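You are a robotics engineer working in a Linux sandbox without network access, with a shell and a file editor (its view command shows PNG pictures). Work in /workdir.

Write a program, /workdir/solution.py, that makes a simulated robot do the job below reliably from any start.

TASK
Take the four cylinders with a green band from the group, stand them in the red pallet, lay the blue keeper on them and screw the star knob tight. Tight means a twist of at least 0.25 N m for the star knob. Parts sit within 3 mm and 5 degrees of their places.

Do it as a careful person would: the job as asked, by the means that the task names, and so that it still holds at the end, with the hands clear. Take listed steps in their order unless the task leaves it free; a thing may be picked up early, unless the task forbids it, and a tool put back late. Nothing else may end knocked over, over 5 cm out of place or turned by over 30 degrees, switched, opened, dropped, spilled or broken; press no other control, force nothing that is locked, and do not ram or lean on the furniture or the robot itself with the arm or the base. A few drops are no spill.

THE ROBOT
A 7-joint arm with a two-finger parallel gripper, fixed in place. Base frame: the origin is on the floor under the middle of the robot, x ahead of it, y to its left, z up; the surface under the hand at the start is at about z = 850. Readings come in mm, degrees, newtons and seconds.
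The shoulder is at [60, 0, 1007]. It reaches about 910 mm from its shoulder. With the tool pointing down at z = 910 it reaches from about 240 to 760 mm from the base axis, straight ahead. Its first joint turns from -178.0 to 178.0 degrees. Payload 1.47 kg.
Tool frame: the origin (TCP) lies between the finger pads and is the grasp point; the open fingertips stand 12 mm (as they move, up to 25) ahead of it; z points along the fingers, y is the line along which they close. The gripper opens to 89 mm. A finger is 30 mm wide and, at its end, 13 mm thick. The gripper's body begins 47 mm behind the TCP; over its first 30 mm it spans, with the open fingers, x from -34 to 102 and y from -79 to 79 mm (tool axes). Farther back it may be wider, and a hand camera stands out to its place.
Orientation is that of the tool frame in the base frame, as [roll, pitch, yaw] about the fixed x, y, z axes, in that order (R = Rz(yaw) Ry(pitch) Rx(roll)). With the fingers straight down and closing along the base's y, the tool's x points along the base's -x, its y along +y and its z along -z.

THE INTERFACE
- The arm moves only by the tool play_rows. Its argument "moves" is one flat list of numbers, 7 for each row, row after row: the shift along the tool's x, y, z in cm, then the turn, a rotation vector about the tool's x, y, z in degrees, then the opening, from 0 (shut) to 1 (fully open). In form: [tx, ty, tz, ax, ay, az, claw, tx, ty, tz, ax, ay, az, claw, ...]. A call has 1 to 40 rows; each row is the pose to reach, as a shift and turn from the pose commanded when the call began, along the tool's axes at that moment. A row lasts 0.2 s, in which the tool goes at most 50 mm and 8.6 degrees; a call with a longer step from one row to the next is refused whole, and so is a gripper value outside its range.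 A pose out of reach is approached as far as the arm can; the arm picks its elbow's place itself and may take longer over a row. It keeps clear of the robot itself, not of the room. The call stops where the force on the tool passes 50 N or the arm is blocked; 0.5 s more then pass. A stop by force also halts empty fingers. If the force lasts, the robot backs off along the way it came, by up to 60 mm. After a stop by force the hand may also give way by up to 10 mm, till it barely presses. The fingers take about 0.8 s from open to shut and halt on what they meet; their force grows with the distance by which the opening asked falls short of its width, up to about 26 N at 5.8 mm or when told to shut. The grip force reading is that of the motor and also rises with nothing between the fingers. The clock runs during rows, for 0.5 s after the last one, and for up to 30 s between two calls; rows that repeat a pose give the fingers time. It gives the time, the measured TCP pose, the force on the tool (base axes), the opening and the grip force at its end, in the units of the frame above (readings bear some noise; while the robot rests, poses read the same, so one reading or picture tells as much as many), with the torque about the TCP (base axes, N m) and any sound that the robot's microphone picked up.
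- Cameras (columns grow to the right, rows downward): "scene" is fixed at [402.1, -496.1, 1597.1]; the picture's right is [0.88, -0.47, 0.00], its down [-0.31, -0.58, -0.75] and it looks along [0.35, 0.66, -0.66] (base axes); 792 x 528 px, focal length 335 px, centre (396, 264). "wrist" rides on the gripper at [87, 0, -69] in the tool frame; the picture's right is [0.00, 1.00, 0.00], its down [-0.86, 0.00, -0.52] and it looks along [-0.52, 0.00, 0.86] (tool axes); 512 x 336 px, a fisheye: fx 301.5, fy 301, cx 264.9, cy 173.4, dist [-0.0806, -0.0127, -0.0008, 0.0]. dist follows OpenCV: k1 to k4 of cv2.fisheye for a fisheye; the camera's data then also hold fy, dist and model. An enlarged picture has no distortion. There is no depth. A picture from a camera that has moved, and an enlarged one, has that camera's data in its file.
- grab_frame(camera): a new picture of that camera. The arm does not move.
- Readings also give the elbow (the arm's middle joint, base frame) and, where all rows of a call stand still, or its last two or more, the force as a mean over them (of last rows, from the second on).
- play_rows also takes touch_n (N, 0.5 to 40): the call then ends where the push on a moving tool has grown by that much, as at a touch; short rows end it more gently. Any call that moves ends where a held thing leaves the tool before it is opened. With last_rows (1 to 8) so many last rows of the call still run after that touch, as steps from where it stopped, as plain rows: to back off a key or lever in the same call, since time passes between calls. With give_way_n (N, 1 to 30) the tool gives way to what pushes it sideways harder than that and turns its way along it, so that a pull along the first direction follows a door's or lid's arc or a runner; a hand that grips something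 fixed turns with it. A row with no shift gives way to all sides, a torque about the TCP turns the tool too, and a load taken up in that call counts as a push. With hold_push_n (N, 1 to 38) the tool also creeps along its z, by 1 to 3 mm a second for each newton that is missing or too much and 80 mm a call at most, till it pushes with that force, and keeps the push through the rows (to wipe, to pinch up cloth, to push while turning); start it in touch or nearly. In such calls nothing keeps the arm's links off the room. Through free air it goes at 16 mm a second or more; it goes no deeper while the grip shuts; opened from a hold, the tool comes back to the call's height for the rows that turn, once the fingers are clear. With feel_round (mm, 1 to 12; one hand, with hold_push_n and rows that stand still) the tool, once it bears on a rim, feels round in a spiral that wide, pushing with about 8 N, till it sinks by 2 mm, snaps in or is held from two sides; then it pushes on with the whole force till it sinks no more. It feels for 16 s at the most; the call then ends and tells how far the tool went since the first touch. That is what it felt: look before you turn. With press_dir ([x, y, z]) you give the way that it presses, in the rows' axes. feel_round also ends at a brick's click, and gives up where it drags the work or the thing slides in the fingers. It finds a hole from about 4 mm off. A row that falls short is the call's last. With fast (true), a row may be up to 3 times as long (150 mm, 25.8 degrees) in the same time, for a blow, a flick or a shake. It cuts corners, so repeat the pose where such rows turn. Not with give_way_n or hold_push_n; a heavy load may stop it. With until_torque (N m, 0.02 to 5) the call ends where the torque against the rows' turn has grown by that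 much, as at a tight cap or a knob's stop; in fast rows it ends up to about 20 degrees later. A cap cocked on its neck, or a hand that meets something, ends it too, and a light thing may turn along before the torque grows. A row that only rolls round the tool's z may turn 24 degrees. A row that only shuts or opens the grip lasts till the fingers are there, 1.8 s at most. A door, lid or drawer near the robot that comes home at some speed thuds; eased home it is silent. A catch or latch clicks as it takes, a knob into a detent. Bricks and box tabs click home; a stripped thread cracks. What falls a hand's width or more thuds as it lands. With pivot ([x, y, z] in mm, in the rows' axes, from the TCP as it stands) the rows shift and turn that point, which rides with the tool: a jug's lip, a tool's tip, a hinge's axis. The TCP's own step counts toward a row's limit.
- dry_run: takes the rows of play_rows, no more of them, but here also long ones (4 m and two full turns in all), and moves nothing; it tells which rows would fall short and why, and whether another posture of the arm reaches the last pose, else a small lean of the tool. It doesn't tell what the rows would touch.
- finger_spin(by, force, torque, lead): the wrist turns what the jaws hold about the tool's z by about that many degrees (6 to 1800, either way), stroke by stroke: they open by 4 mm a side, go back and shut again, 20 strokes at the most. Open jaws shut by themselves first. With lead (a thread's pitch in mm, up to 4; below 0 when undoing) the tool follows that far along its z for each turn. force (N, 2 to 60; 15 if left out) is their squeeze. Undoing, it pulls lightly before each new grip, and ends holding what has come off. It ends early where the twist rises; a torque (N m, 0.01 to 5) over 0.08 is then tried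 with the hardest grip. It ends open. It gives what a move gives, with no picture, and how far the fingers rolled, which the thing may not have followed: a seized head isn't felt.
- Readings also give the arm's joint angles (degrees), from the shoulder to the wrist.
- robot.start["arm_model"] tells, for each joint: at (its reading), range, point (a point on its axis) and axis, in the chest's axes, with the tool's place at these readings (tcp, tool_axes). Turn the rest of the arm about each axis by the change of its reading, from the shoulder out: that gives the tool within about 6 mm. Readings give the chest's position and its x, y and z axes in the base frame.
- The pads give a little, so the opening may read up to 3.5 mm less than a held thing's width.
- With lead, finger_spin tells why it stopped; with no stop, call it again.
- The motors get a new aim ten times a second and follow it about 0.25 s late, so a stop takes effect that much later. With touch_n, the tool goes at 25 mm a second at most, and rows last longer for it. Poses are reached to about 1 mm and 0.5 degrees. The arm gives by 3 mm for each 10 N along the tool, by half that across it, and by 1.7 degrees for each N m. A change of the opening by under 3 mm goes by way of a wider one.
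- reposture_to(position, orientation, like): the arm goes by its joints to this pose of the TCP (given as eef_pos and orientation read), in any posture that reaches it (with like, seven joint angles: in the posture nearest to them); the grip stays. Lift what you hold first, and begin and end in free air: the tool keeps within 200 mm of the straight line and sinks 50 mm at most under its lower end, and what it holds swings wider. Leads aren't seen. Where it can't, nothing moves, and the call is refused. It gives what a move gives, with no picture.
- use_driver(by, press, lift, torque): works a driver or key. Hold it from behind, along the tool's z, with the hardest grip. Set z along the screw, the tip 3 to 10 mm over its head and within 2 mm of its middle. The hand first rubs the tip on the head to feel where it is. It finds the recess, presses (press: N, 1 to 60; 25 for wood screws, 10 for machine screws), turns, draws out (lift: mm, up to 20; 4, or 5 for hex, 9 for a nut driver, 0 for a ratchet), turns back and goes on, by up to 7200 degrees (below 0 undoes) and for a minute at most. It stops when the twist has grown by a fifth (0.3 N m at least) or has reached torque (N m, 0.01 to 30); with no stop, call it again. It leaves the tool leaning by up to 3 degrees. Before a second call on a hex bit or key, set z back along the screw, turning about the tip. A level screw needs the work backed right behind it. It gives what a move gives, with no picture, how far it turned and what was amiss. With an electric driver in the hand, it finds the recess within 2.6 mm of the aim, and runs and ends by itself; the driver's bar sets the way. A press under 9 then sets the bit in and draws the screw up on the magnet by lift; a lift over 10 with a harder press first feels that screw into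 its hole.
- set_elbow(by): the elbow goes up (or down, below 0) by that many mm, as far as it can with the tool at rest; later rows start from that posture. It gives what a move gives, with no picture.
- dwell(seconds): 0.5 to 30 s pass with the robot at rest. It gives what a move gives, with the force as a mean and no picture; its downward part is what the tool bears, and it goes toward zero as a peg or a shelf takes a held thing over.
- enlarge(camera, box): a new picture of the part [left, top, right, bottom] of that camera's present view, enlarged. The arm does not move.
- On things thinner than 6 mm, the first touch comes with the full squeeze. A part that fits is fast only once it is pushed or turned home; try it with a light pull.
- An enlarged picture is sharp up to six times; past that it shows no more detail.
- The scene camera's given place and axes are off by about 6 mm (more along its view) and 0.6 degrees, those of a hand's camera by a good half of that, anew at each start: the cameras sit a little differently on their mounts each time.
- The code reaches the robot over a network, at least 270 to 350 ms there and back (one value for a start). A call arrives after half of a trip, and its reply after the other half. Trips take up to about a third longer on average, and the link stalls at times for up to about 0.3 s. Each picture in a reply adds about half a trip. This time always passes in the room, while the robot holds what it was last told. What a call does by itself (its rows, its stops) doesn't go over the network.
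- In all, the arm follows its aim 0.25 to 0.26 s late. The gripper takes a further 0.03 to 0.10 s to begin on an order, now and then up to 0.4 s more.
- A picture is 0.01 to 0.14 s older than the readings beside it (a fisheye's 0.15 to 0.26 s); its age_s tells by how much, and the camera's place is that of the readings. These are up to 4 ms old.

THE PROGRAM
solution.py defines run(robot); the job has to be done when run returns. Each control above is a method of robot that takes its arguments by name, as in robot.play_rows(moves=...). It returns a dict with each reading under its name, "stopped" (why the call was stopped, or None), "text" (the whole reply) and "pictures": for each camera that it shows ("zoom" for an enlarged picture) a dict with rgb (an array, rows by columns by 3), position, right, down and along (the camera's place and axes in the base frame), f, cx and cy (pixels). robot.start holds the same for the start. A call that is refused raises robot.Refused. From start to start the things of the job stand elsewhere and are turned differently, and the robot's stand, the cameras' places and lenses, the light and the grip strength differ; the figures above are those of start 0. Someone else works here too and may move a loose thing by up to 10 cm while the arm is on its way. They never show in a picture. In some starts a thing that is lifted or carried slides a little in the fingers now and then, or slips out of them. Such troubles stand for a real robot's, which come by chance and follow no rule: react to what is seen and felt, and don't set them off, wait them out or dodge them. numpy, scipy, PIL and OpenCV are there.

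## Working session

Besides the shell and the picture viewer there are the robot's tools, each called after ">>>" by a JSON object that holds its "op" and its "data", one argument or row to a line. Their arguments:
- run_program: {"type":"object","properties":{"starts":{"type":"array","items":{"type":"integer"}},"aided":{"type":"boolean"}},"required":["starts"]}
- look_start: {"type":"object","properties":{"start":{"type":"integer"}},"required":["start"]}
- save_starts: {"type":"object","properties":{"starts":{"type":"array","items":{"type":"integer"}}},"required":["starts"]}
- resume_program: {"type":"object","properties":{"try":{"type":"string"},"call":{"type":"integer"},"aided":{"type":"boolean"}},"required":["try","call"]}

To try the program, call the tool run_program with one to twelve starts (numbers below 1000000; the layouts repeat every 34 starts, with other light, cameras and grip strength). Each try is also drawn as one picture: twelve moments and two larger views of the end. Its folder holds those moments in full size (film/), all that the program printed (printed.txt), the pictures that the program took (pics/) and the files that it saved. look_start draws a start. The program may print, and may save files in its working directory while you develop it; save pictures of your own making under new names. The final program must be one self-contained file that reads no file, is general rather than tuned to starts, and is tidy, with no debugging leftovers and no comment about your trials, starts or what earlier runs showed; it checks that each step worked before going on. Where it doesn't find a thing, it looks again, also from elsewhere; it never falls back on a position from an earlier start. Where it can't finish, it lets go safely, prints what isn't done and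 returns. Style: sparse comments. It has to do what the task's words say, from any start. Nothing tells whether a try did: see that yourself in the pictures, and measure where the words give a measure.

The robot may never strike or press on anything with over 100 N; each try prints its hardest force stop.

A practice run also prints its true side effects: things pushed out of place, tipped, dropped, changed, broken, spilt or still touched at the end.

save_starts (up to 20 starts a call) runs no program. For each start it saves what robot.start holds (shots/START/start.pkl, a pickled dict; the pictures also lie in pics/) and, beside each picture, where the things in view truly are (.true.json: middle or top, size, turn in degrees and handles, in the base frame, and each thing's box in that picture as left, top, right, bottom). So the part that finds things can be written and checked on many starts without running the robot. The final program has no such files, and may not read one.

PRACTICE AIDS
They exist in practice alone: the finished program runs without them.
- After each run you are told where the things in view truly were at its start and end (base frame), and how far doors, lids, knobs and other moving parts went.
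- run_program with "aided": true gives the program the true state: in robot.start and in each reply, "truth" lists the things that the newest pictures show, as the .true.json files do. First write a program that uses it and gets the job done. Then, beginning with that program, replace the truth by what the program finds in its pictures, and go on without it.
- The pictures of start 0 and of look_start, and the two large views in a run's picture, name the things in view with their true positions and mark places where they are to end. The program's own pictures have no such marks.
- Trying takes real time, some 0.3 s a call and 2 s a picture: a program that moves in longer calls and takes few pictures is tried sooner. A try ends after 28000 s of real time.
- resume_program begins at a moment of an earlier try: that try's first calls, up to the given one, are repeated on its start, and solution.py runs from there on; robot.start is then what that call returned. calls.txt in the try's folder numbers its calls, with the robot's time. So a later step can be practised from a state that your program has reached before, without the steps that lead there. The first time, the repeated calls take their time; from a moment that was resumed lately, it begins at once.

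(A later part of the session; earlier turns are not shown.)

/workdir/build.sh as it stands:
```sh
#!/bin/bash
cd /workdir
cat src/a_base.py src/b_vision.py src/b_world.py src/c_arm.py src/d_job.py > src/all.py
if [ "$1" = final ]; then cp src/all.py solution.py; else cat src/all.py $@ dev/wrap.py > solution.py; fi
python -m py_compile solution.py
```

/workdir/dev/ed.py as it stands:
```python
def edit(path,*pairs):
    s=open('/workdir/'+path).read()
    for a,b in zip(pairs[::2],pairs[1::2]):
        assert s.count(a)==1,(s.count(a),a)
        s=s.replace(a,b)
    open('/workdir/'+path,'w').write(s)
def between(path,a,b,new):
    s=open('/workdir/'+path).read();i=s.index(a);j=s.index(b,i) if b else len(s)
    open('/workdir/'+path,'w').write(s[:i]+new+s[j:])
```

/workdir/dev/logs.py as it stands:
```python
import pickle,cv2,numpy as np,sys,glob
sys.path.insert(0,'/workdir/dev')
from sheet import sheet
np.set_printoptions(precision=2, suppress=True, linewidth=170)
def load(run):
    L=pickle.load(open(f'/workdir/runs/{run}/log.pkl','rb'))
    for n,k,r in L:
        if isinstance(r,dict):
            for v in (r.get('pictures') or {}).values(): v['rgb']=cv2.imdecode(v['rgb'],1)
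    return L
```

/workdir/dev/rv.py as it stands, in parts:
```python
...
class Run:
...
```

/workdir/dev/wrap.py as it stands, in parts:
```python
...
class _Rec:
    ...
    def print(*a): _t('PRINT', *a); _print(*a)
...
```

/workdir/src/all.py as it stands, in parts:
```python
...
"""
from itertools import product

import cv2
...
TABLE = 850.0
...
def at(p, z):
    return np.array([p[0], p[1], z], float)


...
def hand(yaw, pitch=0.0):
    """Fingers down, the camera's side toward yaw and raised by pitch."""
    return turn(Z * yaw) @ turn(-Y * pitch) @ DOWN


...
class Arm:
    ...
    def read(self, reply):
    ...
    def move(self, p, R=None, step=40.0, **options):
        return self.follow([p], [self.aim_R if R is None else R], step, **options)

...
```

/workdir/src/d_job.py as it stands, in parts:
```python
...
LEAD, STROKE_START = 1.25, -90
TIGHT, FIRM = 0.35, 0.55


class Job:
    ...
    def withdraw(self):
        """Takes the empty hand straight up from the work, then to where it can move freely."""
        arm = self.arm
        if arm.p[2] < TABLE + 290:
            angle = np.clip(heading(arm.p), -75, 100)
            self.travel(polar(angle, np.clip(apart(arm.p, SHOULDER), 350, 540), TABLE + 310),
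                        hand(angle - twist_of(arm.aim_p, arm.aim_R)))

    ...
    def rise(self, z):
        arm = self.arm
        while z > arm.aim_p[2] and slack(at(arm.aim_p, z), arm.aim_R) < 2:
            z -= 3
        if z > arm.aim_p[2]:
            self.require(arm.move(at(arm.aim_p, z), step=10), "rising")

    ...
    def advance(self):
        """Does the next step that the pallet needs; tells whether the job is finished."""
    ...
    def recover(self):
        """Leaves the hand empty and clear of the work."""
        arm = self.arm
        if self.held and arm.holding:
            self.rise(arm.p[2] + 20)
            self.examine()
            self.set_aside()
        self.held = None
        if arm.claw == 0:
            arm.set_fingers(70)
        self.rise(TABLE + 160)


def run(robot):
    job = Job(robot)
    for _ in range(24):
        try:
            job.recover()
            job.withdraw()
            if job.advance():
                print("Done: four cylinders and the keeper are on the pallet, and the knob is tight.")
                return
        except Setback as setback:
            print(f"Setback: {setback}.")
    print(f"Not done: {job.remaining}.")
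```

```bash
cd /workdir/dev && cat > t9.py <<'E'
from rv import *
import sys
for a in sys.argv[1:]:
    n,i=a.split(':');r=Run(n);i=int(i)
    for j in range(i-1,i+1):
        nm,k,rep=r.L[j]
        print(j,nm,{x:(len(v)//7 if x=='moves' else v) for x,v in k.items()})
        print(rep['text'][:700] if isinstance(rep,dict) else rep)
E
python t9.py 029_start11:408 029_start8:118; cd ..; sed -n '120,200p' runs/029_start11/trace.txt | cut -c1-170; cat dev/t8.py
```

```text
407 play_rows {'moves': 4}
time_s: 889.6
eef_pos: [-4.4, 426.7, 1221.3]
orientation: [179.9, -24.3, 98.7]
contact_force: [0.5, -0.3, 0.1]
mean force: [-0.06, 0.05, 0.06]
ft_torque: [-0.03, 0.03, 0.0]
opening: 63.5
gripper_force: 0.0
joint angles: [100.2, -23.7, -1.0, 106.7, -0.8, 72.7, 0.6]
elbow: [72.2, -71.8, 1298.8]
joints allow a turn about the tool's z of: [190.0, -190.0]
chest position: [1.0, 1.1, 1007.1]
chest axes: [[1.0, 0.0, 0.0], [0.0, 1.0, 0.0], [0.0, 0.0, 1.0]]
408 play_rows {'moves': 29}
time_s: 893.4
eef_pos: [41.0, 464.9, 1153.4]
orientation: [165.7, -42.2, 33.7]
contact_force: [0.9, -0.2, 0.4]
ft_torque: [-0.02, 0.0, 0.02]
opening: 63.5
gripper_force: 0.1
joint angles: [87.4, -2.5, 25.6, 98.7, -42.2, 92.2, 86.3]
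elbow: [44.0, 34.5, 1307.0]
out of reach, approached as far as the arm can: row 13 (row 13: the arm would meet the robot's body; short by 8.0 mm and 5.0 degrees)
joints allow a turn about the tool's z of: [80.0, -260.0]
chest position: [1.0, 1.1, 1007.1]
chest axes: [[1.0, 0.0, 0.0], [0.0, 1.0, 0.0], [0.0, 0.0, 1.0]]
117 play_rows {'moves': 3}
time_s: 267.3
eef_pos: [54.9, 426.8, 936.5]
orientation: [-179.9, -50.4, 15.0]
contact_force: [-0.2, -0.2, -1.0]
mean force: [-0.01, 0.32, -0.23]
ft_torque: [0.01, -0.01, 0.04]
opening: 69.2
gripper_force: 0.1
joint angles: [141.2, -0.5, -27.4, 132.1, -54.2, 70.3, 128.5]
elbow: [43.0, 47.5, 1299.7]
joints allow a turn about the tool's z of: [40.0, -300.0]
chest position: [0.1, 0.8, 1005.7]
chest axes: [[1.0, 0.0, 0.0], [0.0, 1.0, 0.0], [0.0, 0.0, 1.0]]
118 play_rows {'moves': 15, 'touch_n': 4}
time_s: 268.7
eef_pos: [54.7, 427.0, 933.1]
orientation: [-179.9, -50.4, 15.1]
contact_force: [-0.4, -0.3, 0.3]
ft_torque: [-0.04, 0.02, 0.02]
opening: 69.2
gripper_force: 0.0
joint angles: [141.1, 0.0, -27.4, 132.2, -54.2, 69.8, 128.8]
elbow: [38.9, 47.0, 1302.0]
out of reach, approached as far as the arm can: row 2 (row 2: the arm would meet the robot's body; short by 7.0 mm and 0.0 degrees)
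joints allow a turn about the tool's z of: [40.0, -300.0]
chest position: [0.1, 0.8, 1005.7]
chest axes: [[1.0, 0.0, 0.0], [0.0, 1.0, 0.0], [0.0, 0.0, 1.0]]
#351 take_on [ 0.1  0.2 46.2] axis [0.9 0.1 0. ] open 32.3
#355 call play_rows t=802 p=[ 284.2  282.3 1014.2] F=[4.0, -2.2, -0.7] T=[-0.06, 0.0, -0.05] o=31.4  
#356 call play_rows t=804 p=[ 284.8  282.6 1013.6] F=[2.4, -4.0, 3.3] T=[-0.09, 0.19, 0.06] o=31.4  
#357 fitted examine Keeper [285.5 282.7 967.4] tilt 0.1 sup [0.78] err [ 0.5  1.7 -0.6] yaw -0.2 ttilt 0
#357 take_on [ 0.3  0.2 46.2] axis [0.7 0.2 0. ] open 31.4
#382 fitted review Pallet [286.5 281.4 850.1] tilt 0.0 sup [0.45 0.81 0.36] err [0.5 0.4 0.1] yaw -0.3 ttilt 0
#382 fitted shows_in Keeper [285.7 281.2 968.7] tilt 0.1 sup [0.69 0.95 0.79] err [0.6 0.2 0.7] yaw -0.2 ttilt 0
#388 identify Knob [-89.9 841.6 870.1] tilt 107.6 sup [0.08 0.43 0.43] err [-173.8  350.     0.5] yaw 2.3 ttilt 180
#394 identify Knob [-46.4 279.9 871.5] tilt 105.4 sup [0.26 0.42 0.4 ] err [-110.  -190.7    2.4] yaw -26.1 ttilt 180
#400 identify Knob [308.5 -78.4 869.9] tilt 95.5 sup [0.   0.45 0.14] err [ 245.2 -548.6    3.5] yaw 13.1 ttilt 180
#406 identify Knob [ 74.2 480.8 878.1] tilt 179.4 sup [0.67 0.92 0.76] err [ 0.2 -0.4 -2.1] yaw 12.4 ttilt 180
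#406 fitted shows_in Knob [ 74.1 480.8 878. ] tilt 179.3 sup [0.68 0.92 0.76] err [ 0.1 -0.4 -2.2] yaw 3.3 ttilt 180
#406 choose_grasp [ 63. 480. 887.] r 480 twist 88 lean 60
#408 PRINT Setback: the arm fell short while travelling.
#429 fitted review Pallet [285.8 280.8 850.1] tilt 0.0 sup [0.45 0.75 0.36] err [-0.2 -0.2  0.1] yaw -0.3 ttilt 0
#429 fitted shows_in Keeper [285.1 280.5 969.6] tilt 0.1 sup [0.71 0.96 0.8 ] err [ 0.1 -0.5  1.6] yaw -0.2 ttilt 0
#435 identify Knob [-75.1 859.9 870.6] tilt 93.2 sup [0.09 0.4  0.4 ] err [-163.8  375.2    4.7] yaw -26.5 ttilt 180
#441 identify Knob [-44.8 277.6 871. ] tilt 105.4 sup [0.24 0.43 0.43] err [-108.4 -193.     2. ] yaw -2.5 ttilt 180
#447 identify Knob [ 72.6 482.  875.9] tilt 176.3 sup [0.57 0.9  0.82] err [-0.5  0.4 -4.3] yaw -11.4 ttilt 180
#447 fitted shows_in Knob [ 73.  481.7 875.7] tilt 177.6 sup [0.57 0.89 0.78] err [-0.5  0.4 -4.5] yaw -10.2 ttilt 180
#447 choose_grasp [ 84. 482. 886.] r 483 twist -95 lean 57
#450 fitted grip Knob [ 72.2 481.5 876.1] tilt 176.4 sup [0.85] err [-0.9 -0.  -4.1] yaw -8.6 ttilt 180
#453 call play_rows t=964 p=[ 84.2 481.5 886.1] F=[0.7, 0.0, 0.1] T=[0.03, 0.02, -0.02] o=63.7  
#453 take_on [-1.9  0.6 15.4] axis [ -4.5 119.8   0. ] open 63.7
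#456 fitted examine Knob [ 74.7 482.  907.6] tilt 179.7 sup [1.] err [0.8 1.  1.4] yaw 11.6 ttilt 180
#456 take_on [ 1.6  0.8 11. ] axis [  0.6 122.6   0. ] open 38.9
#456 route to [155. 550. 914.] z 914..923 len 99 twist -89
#458 call play_rows t=978 p=[154.6 549.2 906.6] F=[0.8, 0.6, -1.1] T=[0.04, -0.01, -0.03] o=38.9  
#459 fitted examine Knob [159.2 551.3 897.1] tilt 90.6 sup [1.] err [-1.8  0.3 -0. ] yaw -19.4 ttilt 90
#459 take_on [ 1.7  0.9 10.5] axis [  0.3 123.1   0. ] open 38.9
#460 call play_rows t=983 p=[155.4 551.  883.5] F=[-0.6, -0.8, -0.2] T=[0.0, 0.01, 0.02] o=38.9 stopped in row 19: the force on the tool chan 
#486 fitted review Pallet [285.8 281.4 850. ] tilt 0.0 sup [0.43 0.79 0.39] err [-0.2  0.4  0. ] yaw -0.3 ttilt 0
#486 fitted shows_in Keeper [285.2 281.2 969.6] tilt 0.0 sup [0.67 0.96 0.81] err [0.2 0.2 1.6] yaw -0.2 ttilt 0
#492 identify Knob [-98.5 828.  859.5] tilt 85.0 sup [0.09 0.39 0.39] err [-258.4  289.5   -9.2] yaw -20.4 ttilt 90
#498 identify Knob [160.2 546.9 867. ] tilt 90.0 sup [0.91 0.9  0.75] err [ 1.1 -0.  -3. ] yaw -0.1 ttilt 90
#498 fitted shows_in Knob [160.2 546.9 867.4] tilt 90.0 sup [0.91 0.9  0.76] err [ 1.1 -0.  -2.6] yaw -0.1 ttilt 90
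#498 choose_grasp [193. 540. 880.] r 557 twist -93 lean 50
#501 fitted grip Knob [160.1 547.7 867.3] tilt 89.3 sup [0.9] err [ 1.   0.8 -2.6] yaw -0.1 ttilt 90
#504 call play_rows t=1067 p=[192.6 540.8 877.9] F=[0.0, 0.3, 1.2] T=[0.0, -0.02, -0.03] o=64.1  
#504 take_on [13.1  0.5 32.4] axis [ 0.1 39.   0. ] open 64.1
#507 fitted examine Knob [159.8 547.6 897.4] tilt 87.6 sup [0.96] err [0.7 0.7 2. ] yaw 0.4 ttilt 90
#507 take_on [15.5  0.6 31.4] axis [-0.3 37.9  0. ] open 44.0
#507 route to [281. 572. 913.] z 907..914 len 93 twist -90
#508 call play_rows t=1078 p=[281.2 571.  909.5] F=[-0.5, 0.1, -0.8] T=[0.0, -0.02, 0.03] o=44.0  
#509 fitted examine Knob [288.6 568.6 875.4] tilt 1.1 sup [0.93] err [-0.7  0.7  0.6] yaw -0.3 ttilt 2
#509 take_on [14.9  0.4 31.6] axis [-0.2 36.9  0. ] open 44.0
#511 call play_rows t=1085 p=[282.3 571.6 884.8] F=[0.2, 0.0, 1.8] T=[0.0, -0.01, -0.02] o=44.0 stopped in row 20: the force on the tool chan 
#537 fitted review Pallet [285.5 281.4 850. ] tilt 0.0 sup [0.45 0.79 0.39] err [-0.5  0.4  0. ] yaw -0.3 ttilt 0
#537 fitted shows_in Keeper [284.9 281.2 968.8] tilt 0.2 sup [0.68 0.96 0.8 ] err [-0.1  0.2  0.8] yaw -0.2 ttilt 0
#543 identify Knob [287.8 569.8 850.8] tilt 0.7 sup [0.91 0.95 0.95] err [-1.3  0.6  1. ] yaw -0.1 ttilt 0
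#543 fitted shows_in Knob [287.8 569.8 850.8] tilt 0.7 sup [0.91 0.94 0.95] err [-1.3  0.6  1. ] yaw -0.1 ttilt 0
#543 choose_grasp [288. 570. 888.] r 613 twist 59 lean 0
#546 fitted grip Knob [290.1 568.4 850.5] tilt 0.7 sup [0.9] err [ 1.  -0.7  0.7] yaw -0.5 ttilt 0
#550 call play_rows t=1158 p=[289.4 568.3 887.7] F=[0.3, -0.3, -0.3] T=[0.0, 0.01, 0.0] o=64.0  
#550 take_on [ 0.4 -0.2 37.3] axis [ 0.9 -0.1  0. ] open 64.0
#553 fitted examine Knob [288.9 567.5 875.3] tilt 1.1 sup [0.81] err [ 0.  -0.7 -0.5] yaw 0.1 ttilt 0
#553 take_on [-1.6 -0.  38.7] axis [ 1.3 -0.9  0. ] open 39.2
#553 route to [ 285.  281. 1097.] z 915..1097 len 312 twist -89
#554 call play_rows t=1182 p=[ 285.2  281.4 1072.2] F=[0.7, 0.3, 0.1] T=[0.01, -0.01, 0.01] o=39.2  
#555 fitted sight Keeper [285.1 281.8 968.1] tilt 0.0 sup [0.68] err [0.1 0.8 0.1] yaw -0.2 ttilt 0
#556 fitted examine Knob [ 285.8  282.1 1034.3] tilt 0.2 sup [0.69] err [-0.2  1.1  0.5] yaw 0.2 ttilt 1
#556 take_on [-0.5  0.  37.9] axis [ 1.2 -0.8  0. ] open 39.2
#558 call play_rows t=1187 p=[ 285.2  281.8 1053.6] F=[1.3, 1.0, -1.0] T=[-0.15, 0.1, 0.01] o=39.2 stopped in row 9: the force on the tool chang 
#559 call play_rows t=1190 p=[ 285.5  281.5 1053.1] F=[-1.4, -2.2, 4.6] T=[-0.14, 0.11, 0.05] o=39.2  
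#560 fitted examine Knob [ 286.3  282.1 1015. ] tilt 0.3 sup [0.69] err [0.3 1.2 0.2] yaw -0.7 ttilt 0
#560 take_on [-0.8  0.2 38. ] axis [ 1.4 -1.   0. ] open 39.2
#561 call finger_spin t=1198 p=[ 286.9  280.5 1049.5] F=[-1.1, -0.2, 0.3] T=[0.01, 0.03, 0.0] o=58.1  (180.0, [8.5, -29.7, 33.1, 126.3, 17.1, 78.9, 74.3])
#564 call finger_spin t=1215 p=[ 286.2  281.2 1049. ] F=[0.5, 0.3, -0.3] T=[0.0, 0.0, 0.0] o=58.1  (180.0, [8.8, -28.8, 33.7, 125.5, 15.7, 79.5, 75.7])
#567 call finger_spin t=1232 p=[ 286.4  281.  1048.6] F=[-0.3, 0.1, 0.8] T=[-0.02, -0.04, 0.01] o=58.1  (180.0, [9.4, -29.1, 33.2, 126.0, 15.6, 78.9, 75.6])
#570 call finger_spin t=1249 p=[ 285.9  282.3 1049.1] F=[0.6, 0.9, -0.1] T=[0.05, 0.04, -0.03] o=58.1  (180.0, [9.8, -28.2, 33.0, 125.3, 15.3, 79.5, 76.4])
#573 call finger_spin t=1266 p=[ 286.3  281.5 1049.1] F=[0.4, -1.0, 0.2] T=[0.02, 0.01, 0.02] o=58.1  (180.0, [10.1, -28.3, 32.7, 125.5, 15.1, 79.3, 76.3])
#576 call finger_spin t=1283 p=[ 284.9  282.4 1049.3] F=[0.2, 0.1, 0.8] T=[0.0, 0.0, 0.0] o=58.1  (180.0, [10.2, -28.9, 32.8, 125.9, 15.3, 78.9, 76.3])
#579 call finger_spin t=1300 p=[ 285.8  281.4 1049. ] F=[-0.1, -0.3, -0.2] T=[0.01, 0.02, 0.03] o=58.1  (180.0, [10.7, -27.9, 32.2, 125.3, 14.8, 79.5, 76.5])
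#582 call finger_spin t=1317 p=[ 284.2  282.4 1048.4] F=[0.3, 0.4, -0.7] T=[0.01, -0.03, 0.04] o=58.1  (180.0, [10.4, -28.4, 32.8, 125.6, 15.0, 79.2, 76.5])
#585 call finger_spin t=1334 p=[ 284.9  281.7 1046.8] F=[-0.2, -0.1, -0.5] T=[0.02, 0.02, -0.02] o=58.1  (180.0, [10.3, -28.3, 32.6, 125.8, 15.3, 79.1, 76.2])
#588 call finger_spin t=1350 p=[ 285.   281.6 1047. ] F=[-0.1, -0.1, 0.1] T=[0.01, -0.03, 0.01] o=58.1  (180.0, [10.2, -28.3, 32.9, 125.7, 15.0, 79.1, 76.3])
#591 call finger_spin t=1367 p=[ 284.9  282.  1047.1] F=[-0.3, -1.0, -0.1] T=[0.01, -0.01, -0.01] o=58.1  (180.0, [10.1, -29.0, 32.7, 126.3, 15.8, 78.6, 75.6])
#594 call finger_spin t=1384 p=[ 285.4  281.9 1046.6] F=[0.6, -0.1, -0.4] T=[0.01, -0.02, 0.03] o=58.1  (180.0, [10.0, -28.6, 33.0, 126.0, 15.3, 78.8, 76.0])
#597 call finger_spin t=1405 p=[ 286.8  280.6 1047.3] F=[-0.4, -0.4, -0.6] T=[0.01, 0.0, 0.0] o=58.4 the twist at the wrist rose to the torque ask (10.0, [40.3, -23.3, 8.
#598 call finger_spin t=1418 p=[ 286.8  280.8 1047.2] F=[-0.3, -0.8, -0.2] T=[0.01, -0.03, -0.01] o=58.4 the twist at the wrist rose to the torque ask (1.0, [38.8, -23.5,
#621 fitted review Pallet [285.4 281.9 850. ] tilt 0.0 sup [0.42 0.82 0.41] err [-0.6  0.9  0. ] yaw -0.4 ttilt 0
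from rv import *
import glob,sys,os
for d in sorted(glob.glob(f'../runs/{sys.argv[1]}_*')):
    r=Run(os.path.basename(d));ks=r.calls('finger_spin')
    if not ks: continue
    J=np.array([r.L[i][2]['joint angles'] for i in ks]);P=np.array([r.pose[i][0] for i in ks])
    print(d[-7:],len(ks),'rolled',int(sum(r.L[i][2]['fingers rolled'] for i in ks)),'J7',J[:,6].min().round(),J[:,6].max().round(),'J3',J[:,2].min().round(),J[:,2].max().round(),'drift',np.ptp(P[:,:2],axis=0).round(1),'tilt',max(tilt_of(r.pose[i][1]@DOWN) for i in ks).round(1),'last',r.L[ks[-1]][2]['fingers rolled'],(r.L[ks[-1]][2]['stopped'] or '')[-12:], 'sight',np.round(sorted(float(x) for x in re.findall(r'sight \w+ .*sup \[(.*?)\]',r.trace))[:2],2), 'tries',len(re.findall('sight',r.trace)))
```

```bash
cd /workdir && grep -H Setback runs/02[78]*/printed.txt | cut -c6-140; for f in $(grep -l -E "while rising|do not agree|does not go|stopped while carrying" runs/02[78]*/printed.txt); do d=$(dirname $f); echo == $d; grep -B4 -A1 -E "PRINT.*(while rising|do not agree|does not go|stopped while carrying)" $d/trace.txt | cut -c1-175; done
```

```text
027_start38/printed.txt:Setback: the banded cylinder is no longer where it was.
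027_start45/printed.txt:Setback: the views of the pallet do not agree.
027_start45/printed.txt:Setback: the knob did not get tight (the arm was blocked (forearm on the robot's body); the commanded pose is n
027_start47/printed.txt:Setback: the banded cylinder is no longer where it was.
027_start47/printed.txt:Setback: the banded cylinder does not go into its place.
027_start49/printed.txt:Setback: the arm was stopped while carrying the banded cylinder.
028_start41/printed.txt:Setback: the arm was stopped while carrying the banded cylinder.
028_start41/printed.txt:Setback: the arm was stopped while carrying the banded cylinder.
028_start41/printed.txt:Setback: the arm was stopped while rising.
028_start64/printed.txt:Setback: the arm was stopped while carrying the banded cylinder.
028_start64/printed.txt:Setback: the arm was stopped while carrying the banded cylinder.
028_start64/printed.txt:Setback: the banded cylinder has left the fingers.
028_start64/printed.txt:Setback: the banded cylinder has left the fingers.
== runs/027_start45
#29 identify Pallet [283.9 281.2 850.1] tilt 0.0 sup [0.95 0.98 0.87] err [-2.1  0.2  0.1] yaw -0.6 ttilt 0
#29 fitted sits Cylinder [297.  343.5 919.5] tilt 1.4 sup [0.08 0.37 0.04] err [-99.  -67.5  10.5] yaw -0.0 ttilt 0
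#38 fitted calibrate Pallet [286.1 279.7 850.1] tilt 0.0 sup [0.92 0.95 0.88 0.03 0.01 0.01 0.  ] err [34.1 46.7  0.1] yaw 0.3 ttilt 0
#38 PRINT Setback: the views of the pallet do not agree.
#61 fitted review Pallet [286.6 276.9 850.1] tilt 0.0 sup [0.03 0.   0.06] err [34.6 43.9  0.1] yaw 1.1 ttilt 0
== runs/027_start47
#273 fitted insert Pallet [373.7 290.4 849.9] tilt 0.0 sup [0.23] err [ 0.7 -0.6 -0.1] yaw -0.1 ttilt 0
#277 call play_rows t=602 p=[336.8 235.3 966.9] F=[-1.4, 0.6, -2.6] T=[0.03, 0.05, 0.0] o=46.5 stopped in row 9: the force on the tool chang 
#278 fitted examine Cylinder [338.5 236.5 937.5] tilt 0.8 sup [0.7] err [-0.5 -1.5 -0.5] yaw 0.0 ttilt 7
#278 take_on [-15.7   0.5  24.9] axis [  0.1 -35.7   0. ] open 46.5
#279 PRINT Setback: the banded cylinder does not go into its place.
#281 fitted examine Cylinder [339.6 236.5 966.1] tilt 1.1 sup [0.8] err [-0.4 -1.5  2.1] yaw -0.0 ttilt 6
== runs/027_start49
#59 fitted examine Cylinder [439.5 464.3 913.2] tilt 7.5 sup [0.36] err [-4.5  1.3  4.2] yaw -0.0 ttilt 0
#59 fitted examine Cylinder [430.1 467.4 920.3] tilt 33.7 sup [0.34] err [-13.9   4.4  11.3] yaw -0.0 ttilt 0
#59 fitted examine Cylinder [423.3 469.8 923.4] tilt 41.7 sup [0.41] err [-20.7   6.8  14.4] yaw 0.0 ttilt 0
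#59 take_on [ 1.3  0.1 58.9] axis [-0.2 -1.4  0. ] open 49.1
#59 PRINT Setback: the arm was stopped while carrying the banded cylinder.
#61 fitted examine Cylinder [442.6 461.9 928. ] tilt 1.6 sup [0.59] err [-0.4 -0.1 -0. ] yaw 0.0 ttilt 0
== runs/028_start41
#153 call play_rows t=325 p=[245.7 624.7 969. ] F=[-0.4, 0.1, 0.5] T=[-0.03, -0.01, 0.0] o=49.1 stopped in row 4: the force on the tool chang 
#154 fitted examine Cylinder [243.1 624.3 915. ] tilt 1.4 sup [0.5] err [-2.9  0.3  6. ] yaw 0.0 ttilt 0
#154 fitted examine Cylinder [245.6 624.3 910.7] tilt 0.6 sup [0.78] err [-0.4  0.3  1.7] yaw 0.0 ttilt 0
#154 take_on [ 9.5 -0.4 57.5] axis [-0.3  8.7  0. ] open 49.1
#154 PRINT Setback: the arm was stopped while carrying the banded cylinder.
#156 fitted examine Cylinder [245.6 625.2 927. ] tilt 0.4 sup [0.82] err [-1.4 -0.8 -1. ] yaw -0.0 ttilt 0
--
#253 fitted examine Cylinder [378.3 664.4 925.8] tilt 2.8 sup [0.36] err [ 1.3  0.4 -8.2] yaw -0.0 ttilt 0
#253 fitted examine Cylinder [377.2 662.3 922.3] tilt 2.5 sup [0.31] err [ 1.2  4.3 13.3] yaw -0.0 ttilt 0
#253 fitted examine Cylinder [375.6 659.1 910.8] tilt 2.3 sup [0.65] err [-0.4  1.1  1.8] yaw -0.0 ttilt 0
#253 take_on [-21.4   0.2  76.6] axis [  1.5 -16.4   0. ] open 49.6
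#253 PRINT Setback: the arm was stopped while carrying the banded cylinder.
#254 call play_rows t=532 p=[ 376.3  660.5 1008.6] F=[0.4, -0.3, -1.1] T=[0.06, 0.0, 0.0] o=0.0 stopped in row 5: the held thing left the too 
#254 PRINT Setback: the arm was stopped while rising.
#279 fitted review Pallet [206.6 320.7 850.1] tilt 0.0 sup [0.51 0.92 0.74] err [-0.4  1.7  0.1] yaw -0.1 ttilt 0
== runs/028_start64
#153 route to [ 144.  329. 1004.] z 967..1004 len 353 twist -104
#154 call play_rows t=348 p=[260.9 570.9 968. ] F=[-1.7, -0.4, 0.6] T=[-0.01, 0.06, 0.0] o=51.5 stopped in row 5: the force on the tool chang 
#155 fitted examine Cylinder [262.  575.2 916. ] tilt 2.1 sup [0.52] err [2.  3.2 7. ] yaw 0.0 ttilt 1
#155 take_on [ 4.7 -0.  52. ] axis [ 0.4 -1.8  0. ] open 51.5
#155 PRINT Setback: the arm was stopped while carrying the banded cylinder.
#157 fitted examine Cylinder [262.3 572.3 928.1] tilt 0.7 sup [0.79] err [0.3 0.3 0.1] yaw -0.0 ttilt 1
--
#159 call play_rows t=358 p=[202.4 557.2 997. ] F=[-0.3, -0.1, 1.2] T=[-0.06, 0.0, -0.03] o=47.5 stopped in row 7: the force on the tool chang 
#160 fitted examine Cylinder [203.6 563.7 919.5] tilt 2.4 sup [0.4] err [ 2.6  4.7 10.5] yaw -0.0 ttilt 0
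#160 fitted examine Cylinder [202.6 560.2 911.1] tilt 2.0 sup [0.64] err [1.6 1.2 2.1] yaw 0.0 ttilt 0
#160 take_on [ 3.5 -0.9 85.9] axis [-0.6 -1.2  0. ] open 47.5
#160 PRINT Setback: the arm was stopped while carrying the banded cylinder.
#161 PRINT Setback: the banded cylinder has left the fingers.
```

```bash
cd /workdir/dev && cat > e1.py <<'E'
from ed import *
edit('src/a_base.py','from itertools import product\n','from contextlib import suppress\nfrom itertools import product\n')
between('src/d_job.py','        self.rise(TABLE + 160)\n',None,'''        self.rise(TABLE + 160)
        self.withdraw()

    def give_up(self):
        """Lets go on a free spot, or else on whatever lies under the hand."""
        with suppress(Setback):
            return self.recover()
        with suppress(Setback):
            if self.arm.holding:
                self.arm.move(at(self.arm.aim_p, TABLE), step=2, touch_n=4)
            self.held = None
            self.recover()


def run(robot):
    job = Job(robot)
    for _ in range(ROUNDS):
        try:
            job.recover()
            if job.advance():
                print("Done: four cylinders and the keeper are on the pallet, and the knob is tight.")
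                return
        except (Setback, ValueError, cv2.error) as setback:
            print(f"Setback: {setback}.")
    job.give_up()
    print(f"Not done: {job.remaining}.")
''')
edit('src/d_job.py','TIGHT, FIRM = 0.35, 0.55\n','TIGHT, FIRM = 0.35, 0.55\nROUNDS = 26\n')
E
python e1.py && cd .. && ./build.sh && python - <<'E'
import ast,re,collections
s=open('/workdir/src/all.py').read();t=ast.parse(s)
defs=set()
for n in ast.walk(t):
    if isinstance(n,(ast.FunctionDef,ast.ClassDef)): defs.add(n.name)
    if isinstance(n,ast.Name) and isinstance(n.ctx,ast.Store): defs.add(n.id)
    if isinstance(n,ast.Attribute) and isinstance(n.ctx,ast.Store): defs.add(n.attr)
    if isinstance(n,ast.arg): defs.add(n.arg)
used=collections.Counter()
for n in ast.walk(t):
    if isinstance(n,ast.Name) and isinstance(n.ctx,ast.Load): used[n.id]+=1
    if isinstance(n,ast.Attribute) and isinstance(n.ctx,ast.Load): used[n.attr]+=1
print([d for d in defs if not used[d]])
print(max(map(len,s.splitlines())))
E
```

```text
['_', '__init__', 'run']
115
```

>>> {"op": "run_program", "data": {
  "starts": [102,103,104,105,106,107,108,109,110,111,112,113]
}}

```text
start 102: the program ran to its end; ended at 1749 s after 841 calls; force stops 0; side effects: none; picture: runs/030_start102/film.png
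truly, at the start (base frame, mm): transfer pallet middle [186.0, 324.0, 936.0], turned 77.0 degrees; banded cylinder middle [324.0, 483.0, 909.0], turned 151.0 degrees; banded cylinder middle [544.0, 306.0, 909.0], turned 142.0 degrees; banded cylinder middle [363.0, 696.0, 909.0], turned 90.0 degrees; banded cylinder middle [184.0, 575.0, 909.0], turned -93.0 degrees; keeper cross middle [403.0, 110.0, 874.0], turned -20.0 degrees; star knob middle [549.0, 103.0, 869.0], turned -30.0 degrees; black cylinder middle [490.0, 443.0, 909.0], turned 66.0 degrees; keeper tray middle [436.0, 98.0, 857.0], turned -20.0 degrees; black cylinder middle [564.0, 443.0, 909.0], turned 103.0 degrees; black cylinder middle [488.0, 517.0, 909.0], turned 29.0 degrees; black cylinder middle [560.0, 517.0, 909.0], turned 140.0 degrees; black cylinder middle [484.0, 590.0, 909.0], turned -8.0 degrees
truly, at the end (base frame, mm): transfer pallet middle [186.0, 324.0, 936.0], turned 77.0 degrees; banded cylinder middle [132.0, 292.0, 921.0], turned -49.0 degrees; banded cylinder middle [240.0, 358.0, 921.0], turned -131.0 degrees; banded cylinder middle [335.0, 656.0, 873.0], turned 169.0 degrees; banded cylinder middle [151.0, 378.0, 921.0], turned -103.0 degrees; keeper cross middle [403.0, 110.0, 874.0], turned -20.0 degrees; star knob middle [549.0, 103.0, 869.0], turned -30.0 degrees; black cylinder middle [488.0, 517.0, 909.0], turned 29.0 degrees; black cylinder middle [490.0, 443.0, 909.0], turned 66.0 degrees; black cylinder middle [484.0, 590.0, 909.0], turned -8.0 degrees; black cylinder middle [484.0, 666.0, 909.0], turned -45.0 degrees; black cylinder middle [560.0, 517.0, 909.0], turned 140.0 degrees; black cylinder middle [564.0, 443.0, 909.0], turned 103.0 degrees
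Setback: the banded cylinder is no longer where it was.
Setback: the banded cylinder has slid down onto the table.
Setback: the arm fell short while travelling.
Setback: the arm fell short while rising.
Setback: the arm fell short while travelling.
Setback: the arm fell short while rising.
Setback: the arm was stopped while reaching for the banded cylinder.
Setback: the arm fell short while travelling.
Setback: the arm fell short while rising.
Setback: the arm was stopped while reaching for the banded cylinder.
Setback: the arm was stopped while reaching for the banded cylinder.
Setback: the arm was stopped while reaching for the banded cylinder.
Setback: the arm was stopped while reaching for the banded cylinder.
Setback: the arm was stopped while reaching for the banded cylinder.
Setback: the arm was stopped while reaching for the banded cylinder.
Setback: the arm was stopped while reaching for the banded cylinder.
Setback: the arm was stopped while reaching for the banded cylinder.
Setback: the arm was stopped while reaching for the banded cylinder.
Setback: the arm fell short while travelling.
Setback: the arm fell short while travelling.
Setback: the arm fell short while rising.
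Setback: the arm was stopped while reaching for the banded cylinder.
Setback: the arm was stopped while aligning.
Not done: 1 cylinder(s), the keeper and the knob.

start 103: the program ran to its end; ended at 1042 s after 388 calls; force stops 0; side effects: none; picture: runs/030_start103/film.png
truly, at the start (base frame, mm): transfer pallet middle [193.0, 303.0, 936.0], turned 124.0 degrees; banded cylinder middle [199.0, 616.0, 909.0], turned 163.0 degrees; banded cylinder middle [308.0, 452.0, 909.0], turned 119.0 degrees; banded cylinder middle [549.0, 353.0, 909.0], turned -140.0 degrees; banded cylinder middle [387.0, 568.0, 909.0], turned 128.0 degrees; keeper cross middle [468.0, 29.0, 873.0], turned 78.0 degrees; star knob middle [587.0, 293.0, 865.0], turned -169.0 degrees; keeper tray middle [489.0, 121.0, 857.0], turned -34.0 degrees; black cylinder middle [490.0, 443.0, 909.0], turned 66.0 degrees
truly, at the end (base frame, mm): transfer pallet middle [193.0, 303.0, 936.0], turned 124.0 degrees; banded cylinder middle [130.0, 314.0, 921.0], turned -147.0 degrees; banded cylinder middle [205.0, 365.0, 921.0], turned 171.0 degrees; banded cylinder middle [254.0, 290.0, 921.0], turned 170.0 degrees; banded cylinder middle [180.0, 241.0, 921.0], turned -130.0 degrees; keeper cross middle [192.0, 303.0, 988.0], turned -146.0 degrees; star knob middle [193.0, 303.0, 1023.0], turned -107.0 degrees
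Setback: the banded cylinder is no longer where it was.
Done: four cylinders and the keeper are on the pallet, and the knob is tight.

start 104: the program ran to its end; ended at 1007 s after 373 calls; force stops 0; side effects: none; picture: runs/030_start104/film.png
truly, at the start (base frame, mm): transfer pallet middle [134.0, 344.0, 936.0], turned 76.0 degrees; banded cylinder middle [337.0, 660.0, 909.0], turned 108.0 degrees; banded cylinder middle [401.0, 495.0, 909.0], turned -24.0 degrees; banded cylinder middle [332.0, 283.0, 909.0], turned 34.0 degrees; banded cylinder middle [408.0, 361.0, 909.0], turned 69.0 degrees; keeper cross middle [551.0, -24.0, 872.0], turned -145.0 degrees; star knob middle [354.0, 167.0, 865.0], turned 48.0 degrees; keeper tray middle [550.0, 120.0, 857.0], turned -62.0 degrees; black cylinder middle [525.0, 407.0, 909.0], turned 66.0 degrees; black cylinder middle [599.0, 407.0, 909.0], turned 103.0 degrees
truly, at the end (base frame, mm): transfer pallet middle [134.0, 344.0, 936.0], turned 76.0 degrees; banded cylinder middle [79.0, 311.0, 921.0], turned 30.0 degrees; banded cylinder middle [188.0, 375.0, 921.0], turned -24.0 degrees; banded cylinder middle [166.0, 290.0, 921.0], turned -66.0 degrees; banded cylinder middle [102.0, 399.0, 921.0], turned 170.0 degrees; keeper cross middle [133.0, 344.0, 988.0], turned -14.0 degrees; star knob middle [134.0, 344.0, 1023.0], turned 83.0 degrees
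Done: four cylinders and the keeper are on the pallet, and the knob is tight.

start 105: the program ran to its end; ended at 1264 s after 489 calls; force stops 0; side effects: none; picture: runs/030_start105/film.png
truly, at the start (base frame, mm): transfer pallet middle [150.0, 611.0, 936.0], turned -114.0 degrees; banded cylinder middle [342.0, 392.0, 909.0], turned -100.0 degrees; banded cylinder middle [283.0, 714.0, 909.0], turned 158.0 degrees; banded cylinder middle [260.0, 471.0, 909.0], turned 52.0 degrees; banded cylinder middle [572.0, 367.0, 909.0], turned 156.0 degrees; keeper cross middle [332.0, 228.0, 872.0], turned 45.0 degrees; star knob middle [618.0, 167.0, 865.0], turned 111.0 degrees; keeper tray middle [472.0, 222.0, 857.0], turned -47.0 degrees
truly, at the end (base frame, mm): transfer pallet middle [150.0, 611.0, 936.0], turned -114.0 degrees; banded cylinder middle [208.0, 634.0, 921.0], turned -149.0 degrees; banded cylinder middle [173.0, 551.0, 921.0], turned 162.0 degrees; banded cylinder middle [127.0, 670.0, 921.0], turned 132.0 degrees; banded cylinder middle [91.0, 588.0, 921.0], turned 9.0 degrees; keeper cross middle [149.0, 610.0, 988.0], turned 156.0 degrees; star knob middle [150.0, 611.0, 1023.0], turned 84.0 degrees
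Setback: the star knob has left the fingers.
Setback: the star knob is no longer where it was.
Done: four cylinders and the keeper are on the pallet, and the knob is tight.

start 106: the program ran to its end; ended at 986 s after 366 calls; force stops 0; side effects: none; picture: runs/030_start106/film.png
truly, at the start (base frame, mm): transfer pallet middle [264.0, 272.0, 936.0], turned 138.0 degrees; banded cylinder middle [443.0, 509.0, 909.0], turned -70.0 degrees; banded cylinder middle [500.0, 293.0, 909.0], turned 99.0 degrees; banded cylinder middle [399.0, 366.0, 909.0], turned -48.0 degrees; banded cylinder middle [278.0, 523.0, 909.0], turned -47.0 degrees; keeper cross middle [492.0, 41.0, 874.0], turned -57.0 degrees; star knob middle [634.0, 220.0, 865.0], turned -112.0 degrees; black cylinder middle [559.0, 446.0, 909.0], turned 29.0 degrees; black cylinder middle [555.0, 519.0, 909.0], turned -8.0 degrees; black cylinder middle [561.0, 372.0, 909.0], turned 66.0 degrees; black cylinder middle [555.0, 595.0, 909.0], turned -45.0 degrees; black cylinder middle [631.0, 446.0, 909.0], turned 140.0 degrees; black cylinder middle [634.0, 372.0, 909.0], turned 103.0 degrees
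truly, at the end (base frame, mm): transfer pallet middle [264.0, 272.0, 936.0], turned 138.0 degrees; banded cylinder middle [267.0, 208.0, 921.0], turned 100.0 degrees; banded cylinder middle [327.0, 276.0, 921.0], turned 18.0 degrees; banded cylinder middle [261.0, 335.0, 921.0], turned 32.0 degrees; banded cylinder middle [201.0, 269.0, 921.0], turned 73.0 degrees; keeper cross middle [263.0, 272.0, 988.0], turned -42.0 degrees; star knob middle [264.0, 272.0, 1023.0], turned 53.0 degrees
Done: four cylinders and the keeper are on the pallet, and the knob is tight.

start 107: the program ran to its end; ended at 1069 s after 389 calls; force stops 0; side effects: none; picture: runs/030_start107/film.png
truly, at the start (base frame, mm): transfer pallet middle [260.0, 256.0, 936.0], turned 151.0 degrees; banded cylinder middle [331.0, 563.0, 909.0], turned -174.0 degrees; banded cylinder middle [481.0, 322.0, 909.0], turned -24.0 degrees; banded cylinder middle [433.0, 578.0, 909.0], turned 148.0 degrees; banded cylinder middle [325.0, 453.0, 909.0], turned 18.0 degrees; keeper cross middle [497.0, 0.0, 873.0], turned 55.0 degrees; star knob middle [718.0, 163.0, 865.0], turned -125.0 degrees; black cylinder middle [561.0, 372.0, 909.0], turned 66.0 degrees; black cylinder middle [559.0, 446.0, 909.0], turned 29.0 degrees; black cylinder middle [634.0, 372.0, 909.0], turned 103.0 degrees; black cylinder middle [555.0, 519.0, 909.0], turned -8.0 degrees; black cylinder middle [631.0, 446.0, 909.0], turned 140.0 degrees; keeper tray middle [552.0, 67.0, 857.0], turned -39.0 degrees; black cylinder middle [555.0, 595.0, 909.0], turned -45.0 degrees
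truly, at the end (base frame, mm): transfer pallet middle [260.0, 256.0, 936.0], turned 151.0 degrees; banded cylinder middle [278.0, 194.0, 921.0], turned 86.0 degrees; banded cylinder middle [241.0, 317.0, 921.0], turned 7.0 degrees; banded cylinder middle [198.0, 238.0, 921.0], turned 148.0 degrees; banded cylinder middle [320.0, 274.0, 921.0], turned 17.0 degrees; keeper cross middle [260.0, 256.0, 988.0], turned 152.0 degrees; star knob middle [260.0, 256.0, 1023.0], turned -67.0 degrees
Setback: the banded cylinder is no longer where it was.
Done: four cylinders and the keeper are on the pallet, and the knob is tight.

start 108: the program ran to its end; ended at 358 s after 210 calls; force stops 0; side effects: none; picture: runs/030_start108/film.png
truly, at the start (base frame, mm): transfer pallet middle [192.0, 398.0, 936.0], turned 105.0 degrees; banded cylinder middle [-7.0, 744.0, 909.0], turned 146.0 degrees; banded cylinder middle [112.0, 634.0, 909.0], turned 133.0 degrees; banded cylinder middle [372.0, 352.0, 909.0], turned -116.0 degrees; banded cylinder middle [166.0, 554.0, 909.0], turned 161.0 degrees; keeper cross middle [448.0, 613.0, 872.0], turned -133.0 degrees; star knob middle [557.0, 399.0, 865.0], turned 97.0 degrees; black cylinder middle [283.0, 710.0, 909.0], turned 111.0 degrees; black cylinder middle [230.0, 760.0, 909.0], turned 74.0 degrees; black cylinder middle [176.0, 809.0, 909.0], turned 37.0 degrees; black cylinder middle [122.0, 863.0, 909.0], turned 0.0 degrees
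truly, at the end (base frame, mm): transfer pallet middle [192.0, 398.0, 936.0], turned 105.0 degrees; banded cylinder middle [-7.0, 744.0, 909.0], turned 146.0 degrees; banded cylinder middle [112.0, 634.0, 909.0], turned 133.0 degrees; banded cylinder middle [224.0, 453.0, 921.0], turned -166.0 degrees; banded cylinder middle [138.0, 429.0, 921.0], turned -148.0 degrees; keeper cross middle [448.0, 613.0, 872.0], turned -133.0 degrees; star knob middle [557.0, 399.0, 865.0], turned 97.0 degrees
Setback: reposture_to was refused: it found no way there; nothing moved.
Setback: reposture_to was refused: it found no way there; nothing moved.
Setback: reposture_to was refused: it found no way there; nothing moved.
Setback: reposture_to was refused: it found no way there; nothing moved.
Setback: reposture_to was refused: it found no way there; nothing moved.
Setback: reposture_to was refused: it found no way there; nothing moved.
Setback: reposture_to was refused: it found no way there; nothing moved.
Setback: reposture_to was refused: it found no way there; nothing moved.
Setback: reposture_to was refused: it found no way there; nothing moved.
Setback: reposture_to was refused: it found no way there; nothing moved.
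Setback: reposture_to was refused: it found no way there; nothing moved.
Setback: reposture_to was refused: it found no way there; nothing moved.
Setback: reposture_to was refused: it found no way there; nothing moved.
Setback: reposture_to was refused: it found no way there; nothing moved.
Setback: reposture_to was refused: it found no way there; nothing moved.
Setback: reposture_to was refused: it found no way there; nothing moved.
Setback: reposture_to was refused: it found no way there; nothing moved.
Setback: reposture_to was refused: it found no way there; nothing moved.
Setback: reposture_to was refused: it found no way there; nothing moved.
Setback: reposture_to was refused: it found no way there; nothing moved.
Setback: reposture_to was refused: it found no way there; nothing moved.
Setback: reposture_to was refused: it found no way there; nothing moved.
Setback: reposture_to was refused: it found no way there; nothing moved.
Setback: reposture_to was refused: it found no way there; nothing moved.
Not done: 3 cylinder(s), the keeper and the knob.

start 109: the program ran to its end; ended at 985 s after 372 calls; force stops 0; side effects: none; picture: runs/030_start109/film.png
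truly, at the start (base frame, mm): transfer pallet middle [207.0, 319.0, 936.0], turned 112.0 degrees; banded cylinder middle [379.0, 664.0, 909.0], turned -28.0 degrees; banded cylinder middle [345.0, 527.0, 909.0], turned -24.0 degrees; banded cylinder middle [434.0, 438.0, 909.0], turned 26.0 degrees; banded cylinder middle [258.0, 645.0, 909.0], turned -167.0 degrees; keeper cross middle [590.0, 336.0, 872.0], turned 76.0 degrees; star knob middle [466.0, 136.0, 865.0], turned 71.0 degrees
truly, at the end (base frame, mm): transfer pallet middle [207.0, 319.0, 936.0], turned 112.0 degrees; banded cylinder middle [183.0, 260.0, 921.0], turned -18.0 degrees; banded cylinder middle [149.0, 344.0, 921.0], turned 56.0 degrees; banded cylinder middle [265.0, 295.0, 921.0], turned -13.0 degrees; banded cylinder middle [231.0, 377.0, 921.0], turned 74.0 degrees; keeper cross middle [207.0, 319.0, 988.0], turned 22.0 degrees; star knob middle [207.0, 319.0, 1023.0], turned -116.0 degrees
Done: four cylinders and the keeper are on the pallet, and the knob is tight.

start 110: the program ran to its end; ended at 995 s after 362 calls; force stops 0; side effects: none; picture: runs/030_start110/film.png
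truly, at the start (base frame, mm): transfer pallet middle [299.0, 201.0, 936.0], turned 67.0 degrees; banded cylinder middle [269.0, 483.0, 909.0], turned 21.0 degrees; banded cylinder middle [342.0, 424.0, 909.0], turned -49.0 degrees; banded cylinder middle [449.0, 336.0, 909.0], turned -77.0 degrees; banded cylinder middle [454.0, 536.0, 909.0], turned 7.0 degrees; keeper cross middle [501.0, 60.0, 874.0], turned -33.0 degrees; star knob middle [643.0, 92.0, 865.0], turned 68.0 degrees; keeper tray middle [530.0, 41.0, 857.0], turned -33.0 degrees; black cylinder middle [560.0, 372.0, 909.0], turned 66.0 degrees
truly, at the end (base frame, mm): transfer pallet middle [299.0, 201.0, 936.0], turned 67.0 degrees; banded cylinder middle [323.0, 143.0, 921.0], turned -139.0 degrees; banded cylinder middle [358.0, 224.0, 921.0], turned -139.0 degrees; banded cylinder middle [276.0, 260.0, 921.0], turned -47.0 degrees; banded cylinder middle [240.0, 179.0, 921.0], turned 27.0 degrees; keeper cross middle [300.0, 202.0, 988.0], turned -23.0 degrees; star knob middle [299.0, 201.0, 1023.0], turned -137.0 degrees
Done: four cylinders and the keeper are on the pallet, and the knob is tight.

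start 111: the program ran to its end; ended at 1063 s after 402 calls; force stops 0; side effects: none; picture: runs/030_start111/film.png
truly, at the start (base frame, mm): transfer pallet middle [271.0, 244.0, 936.0], turned -45.0 degrees; banded cylinder middle [235.0, 599.0, 909.0], turned -110.0 degrees; banded cylinder middle [282.0, 443.0, 909.0], turned -104.0 degrees; banded cylinder middle [613.0, 256.0, 909.0], turned 147.0 degrees; banded cylinder middle [332.0, 533.0, 909.0], turned -128.0 degrees; keeper cross middle [499.0, 79.0, 874.0], turned -57.0 degrees; star knob middle [392.0, 405.0, 865.0], turned -130.0 degrees
truly, at the end (base frame, mm): transfer pallet middle [271.0, 244.0, 936.0], turned -45.0 degrees; banded cylinder middle [269.0, 179.0, 921.0], turned 50.0 degrees; banded cylinder middle [270.0, 307.0, 921.0], turned -44.0 degrees; banded cylinder middle [206.0, 243.0, 921.0], turned -73.0 degrees; banded cylinder middle [333.0, 242.0, 921.0], turned 102.0 degrees; keeper cross middle [270.0, 244.0, 988.0], turned -45.0 degrees; star knob middle [271.0, 244.0, 1023.0], turned -127.0 degrees
Setback: the banded cylinder is no longer where it was.
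Done: four cylinders and the keeper are on the pallet, and the knob is tight.

start 112: the program ran to its end; ended at 1004 s after 358 calls; force stops 0; side effects: none; picture: runs/030_start112/film.png
truly, at the start (base frame, mm): transfer pallet middle [211.0, 271.0, 936.0], turned 24.0 degrees; banded cylinder middle [417.0, 525.0, 909.0], turned -156.0 degrees; banded cylinder middle [461.0, 323.0, 909.0], turned 25.0 degrees; banded cylinder middle [324.0, 570.0, 909.0], turned -120.0 degrees; banded cylinder middle [399.0, 394.0, 909.0], turned -111.0 degrees; keeper cross middle [569.0, -18.0, 872.0], turned -141.0 degrees; star knob middle [648.0, 145.0, 869.0], turned 0.0 degrees; keeper tray middle [580.0, 118.0, 857.0], turned -54.0 degrees; black cylinder middle [525.0, 408.0, 909.0], turned 66.0 degrees
truly, at the end (base frame, mm): transfer pallet middle [211.0, 271.0, 936.0], turned 24.0 degrees; banded cylinder middle [188.0, 211.0, 921.0], turned -167.0 degrees; banded cylinder middle [151.0, 294.0, 921.0], turned 158.0 degrees; banded cylinder middle [271.0, 249.0, 921.0], turned 90.0 degrees; banded cylinder middle [233.0, 330.0, 921.0], turned -162.0 degrees; keeper cross middle [212.0, 271.0, 988.0], turned -66.0 degrees; star knob middle [211.0, 271.0, 1023.0], turned -175.0 degrees
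Done: four cylinders and the keeper are on the pallet, and the knob is tight.

start 113: the program ran to its end; ended at 1008 s after 367 calls; force stops 0; side effects: none; picture: runs/030_start113/film.png
truly, at the start (base frame, mm): transfer pallet middle [286.0, 281.0, 936.0], turned -57.0 degrees; banded cylinder middle [294.0, 567.0, 909.0], turned 48.0 degrees; banded cylinder middle [254.0, 480.0, 909.0], turned -144.0 degrees; banded cylinder middle [396.0, 411.0, 909.0], turned -94.0 degrees; banded cylinder middle [450.0, 344.0, 909.0], turned 150.0 degrees; keeper cross middle [381.0, 46.0, 872.0], turned -79.0 degrees; star knob middle [617.0, 317.0, 865.0], turned -45.0 degrees; black cylinder middle [523.0, 481.0, 909.0], turned 29.0 degrees; black cylinder middle [525.0, 408.0, 909.0], turned 66.0 degrees; black cylinder middle [520.0, 554.0, 909.0], turned -8.0 degrees; black cylinder middle [519.0, 630.0, 909.0], turned -45.0 degrees; black cylinder middle [596.0, 482.0, 909.0], turned 140.0 degrees; black cylinder middle [599.0, 407.0, 909.0], turned 103.0 degrees
truly, at the end (base frame, mm): transfer pallet middle [286.0, 281.0, 936.0], turned -57.0 degrees; banded cylinder middle [273.0, 219.0, 921.0], turned -103.0 degrees; banded cylinder middle [299.0, 343.0, 921.0], turned -84.0 degrees; banded cylinder middle [224.0, 295.0, 921.0], turned 87.0 degrees; banded cylinder middle [347.0, 267.0, 921.0], turned 140.0 degrees; keeper cross middle [286.0, 281.0, 988.0], turned 33.0 degrees; star knob middle [286.0, 281.0, 1023.0], turned 174.0 degrees
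Done: four cylinders and the keeper are on the pallet, and the knob is tight.
```

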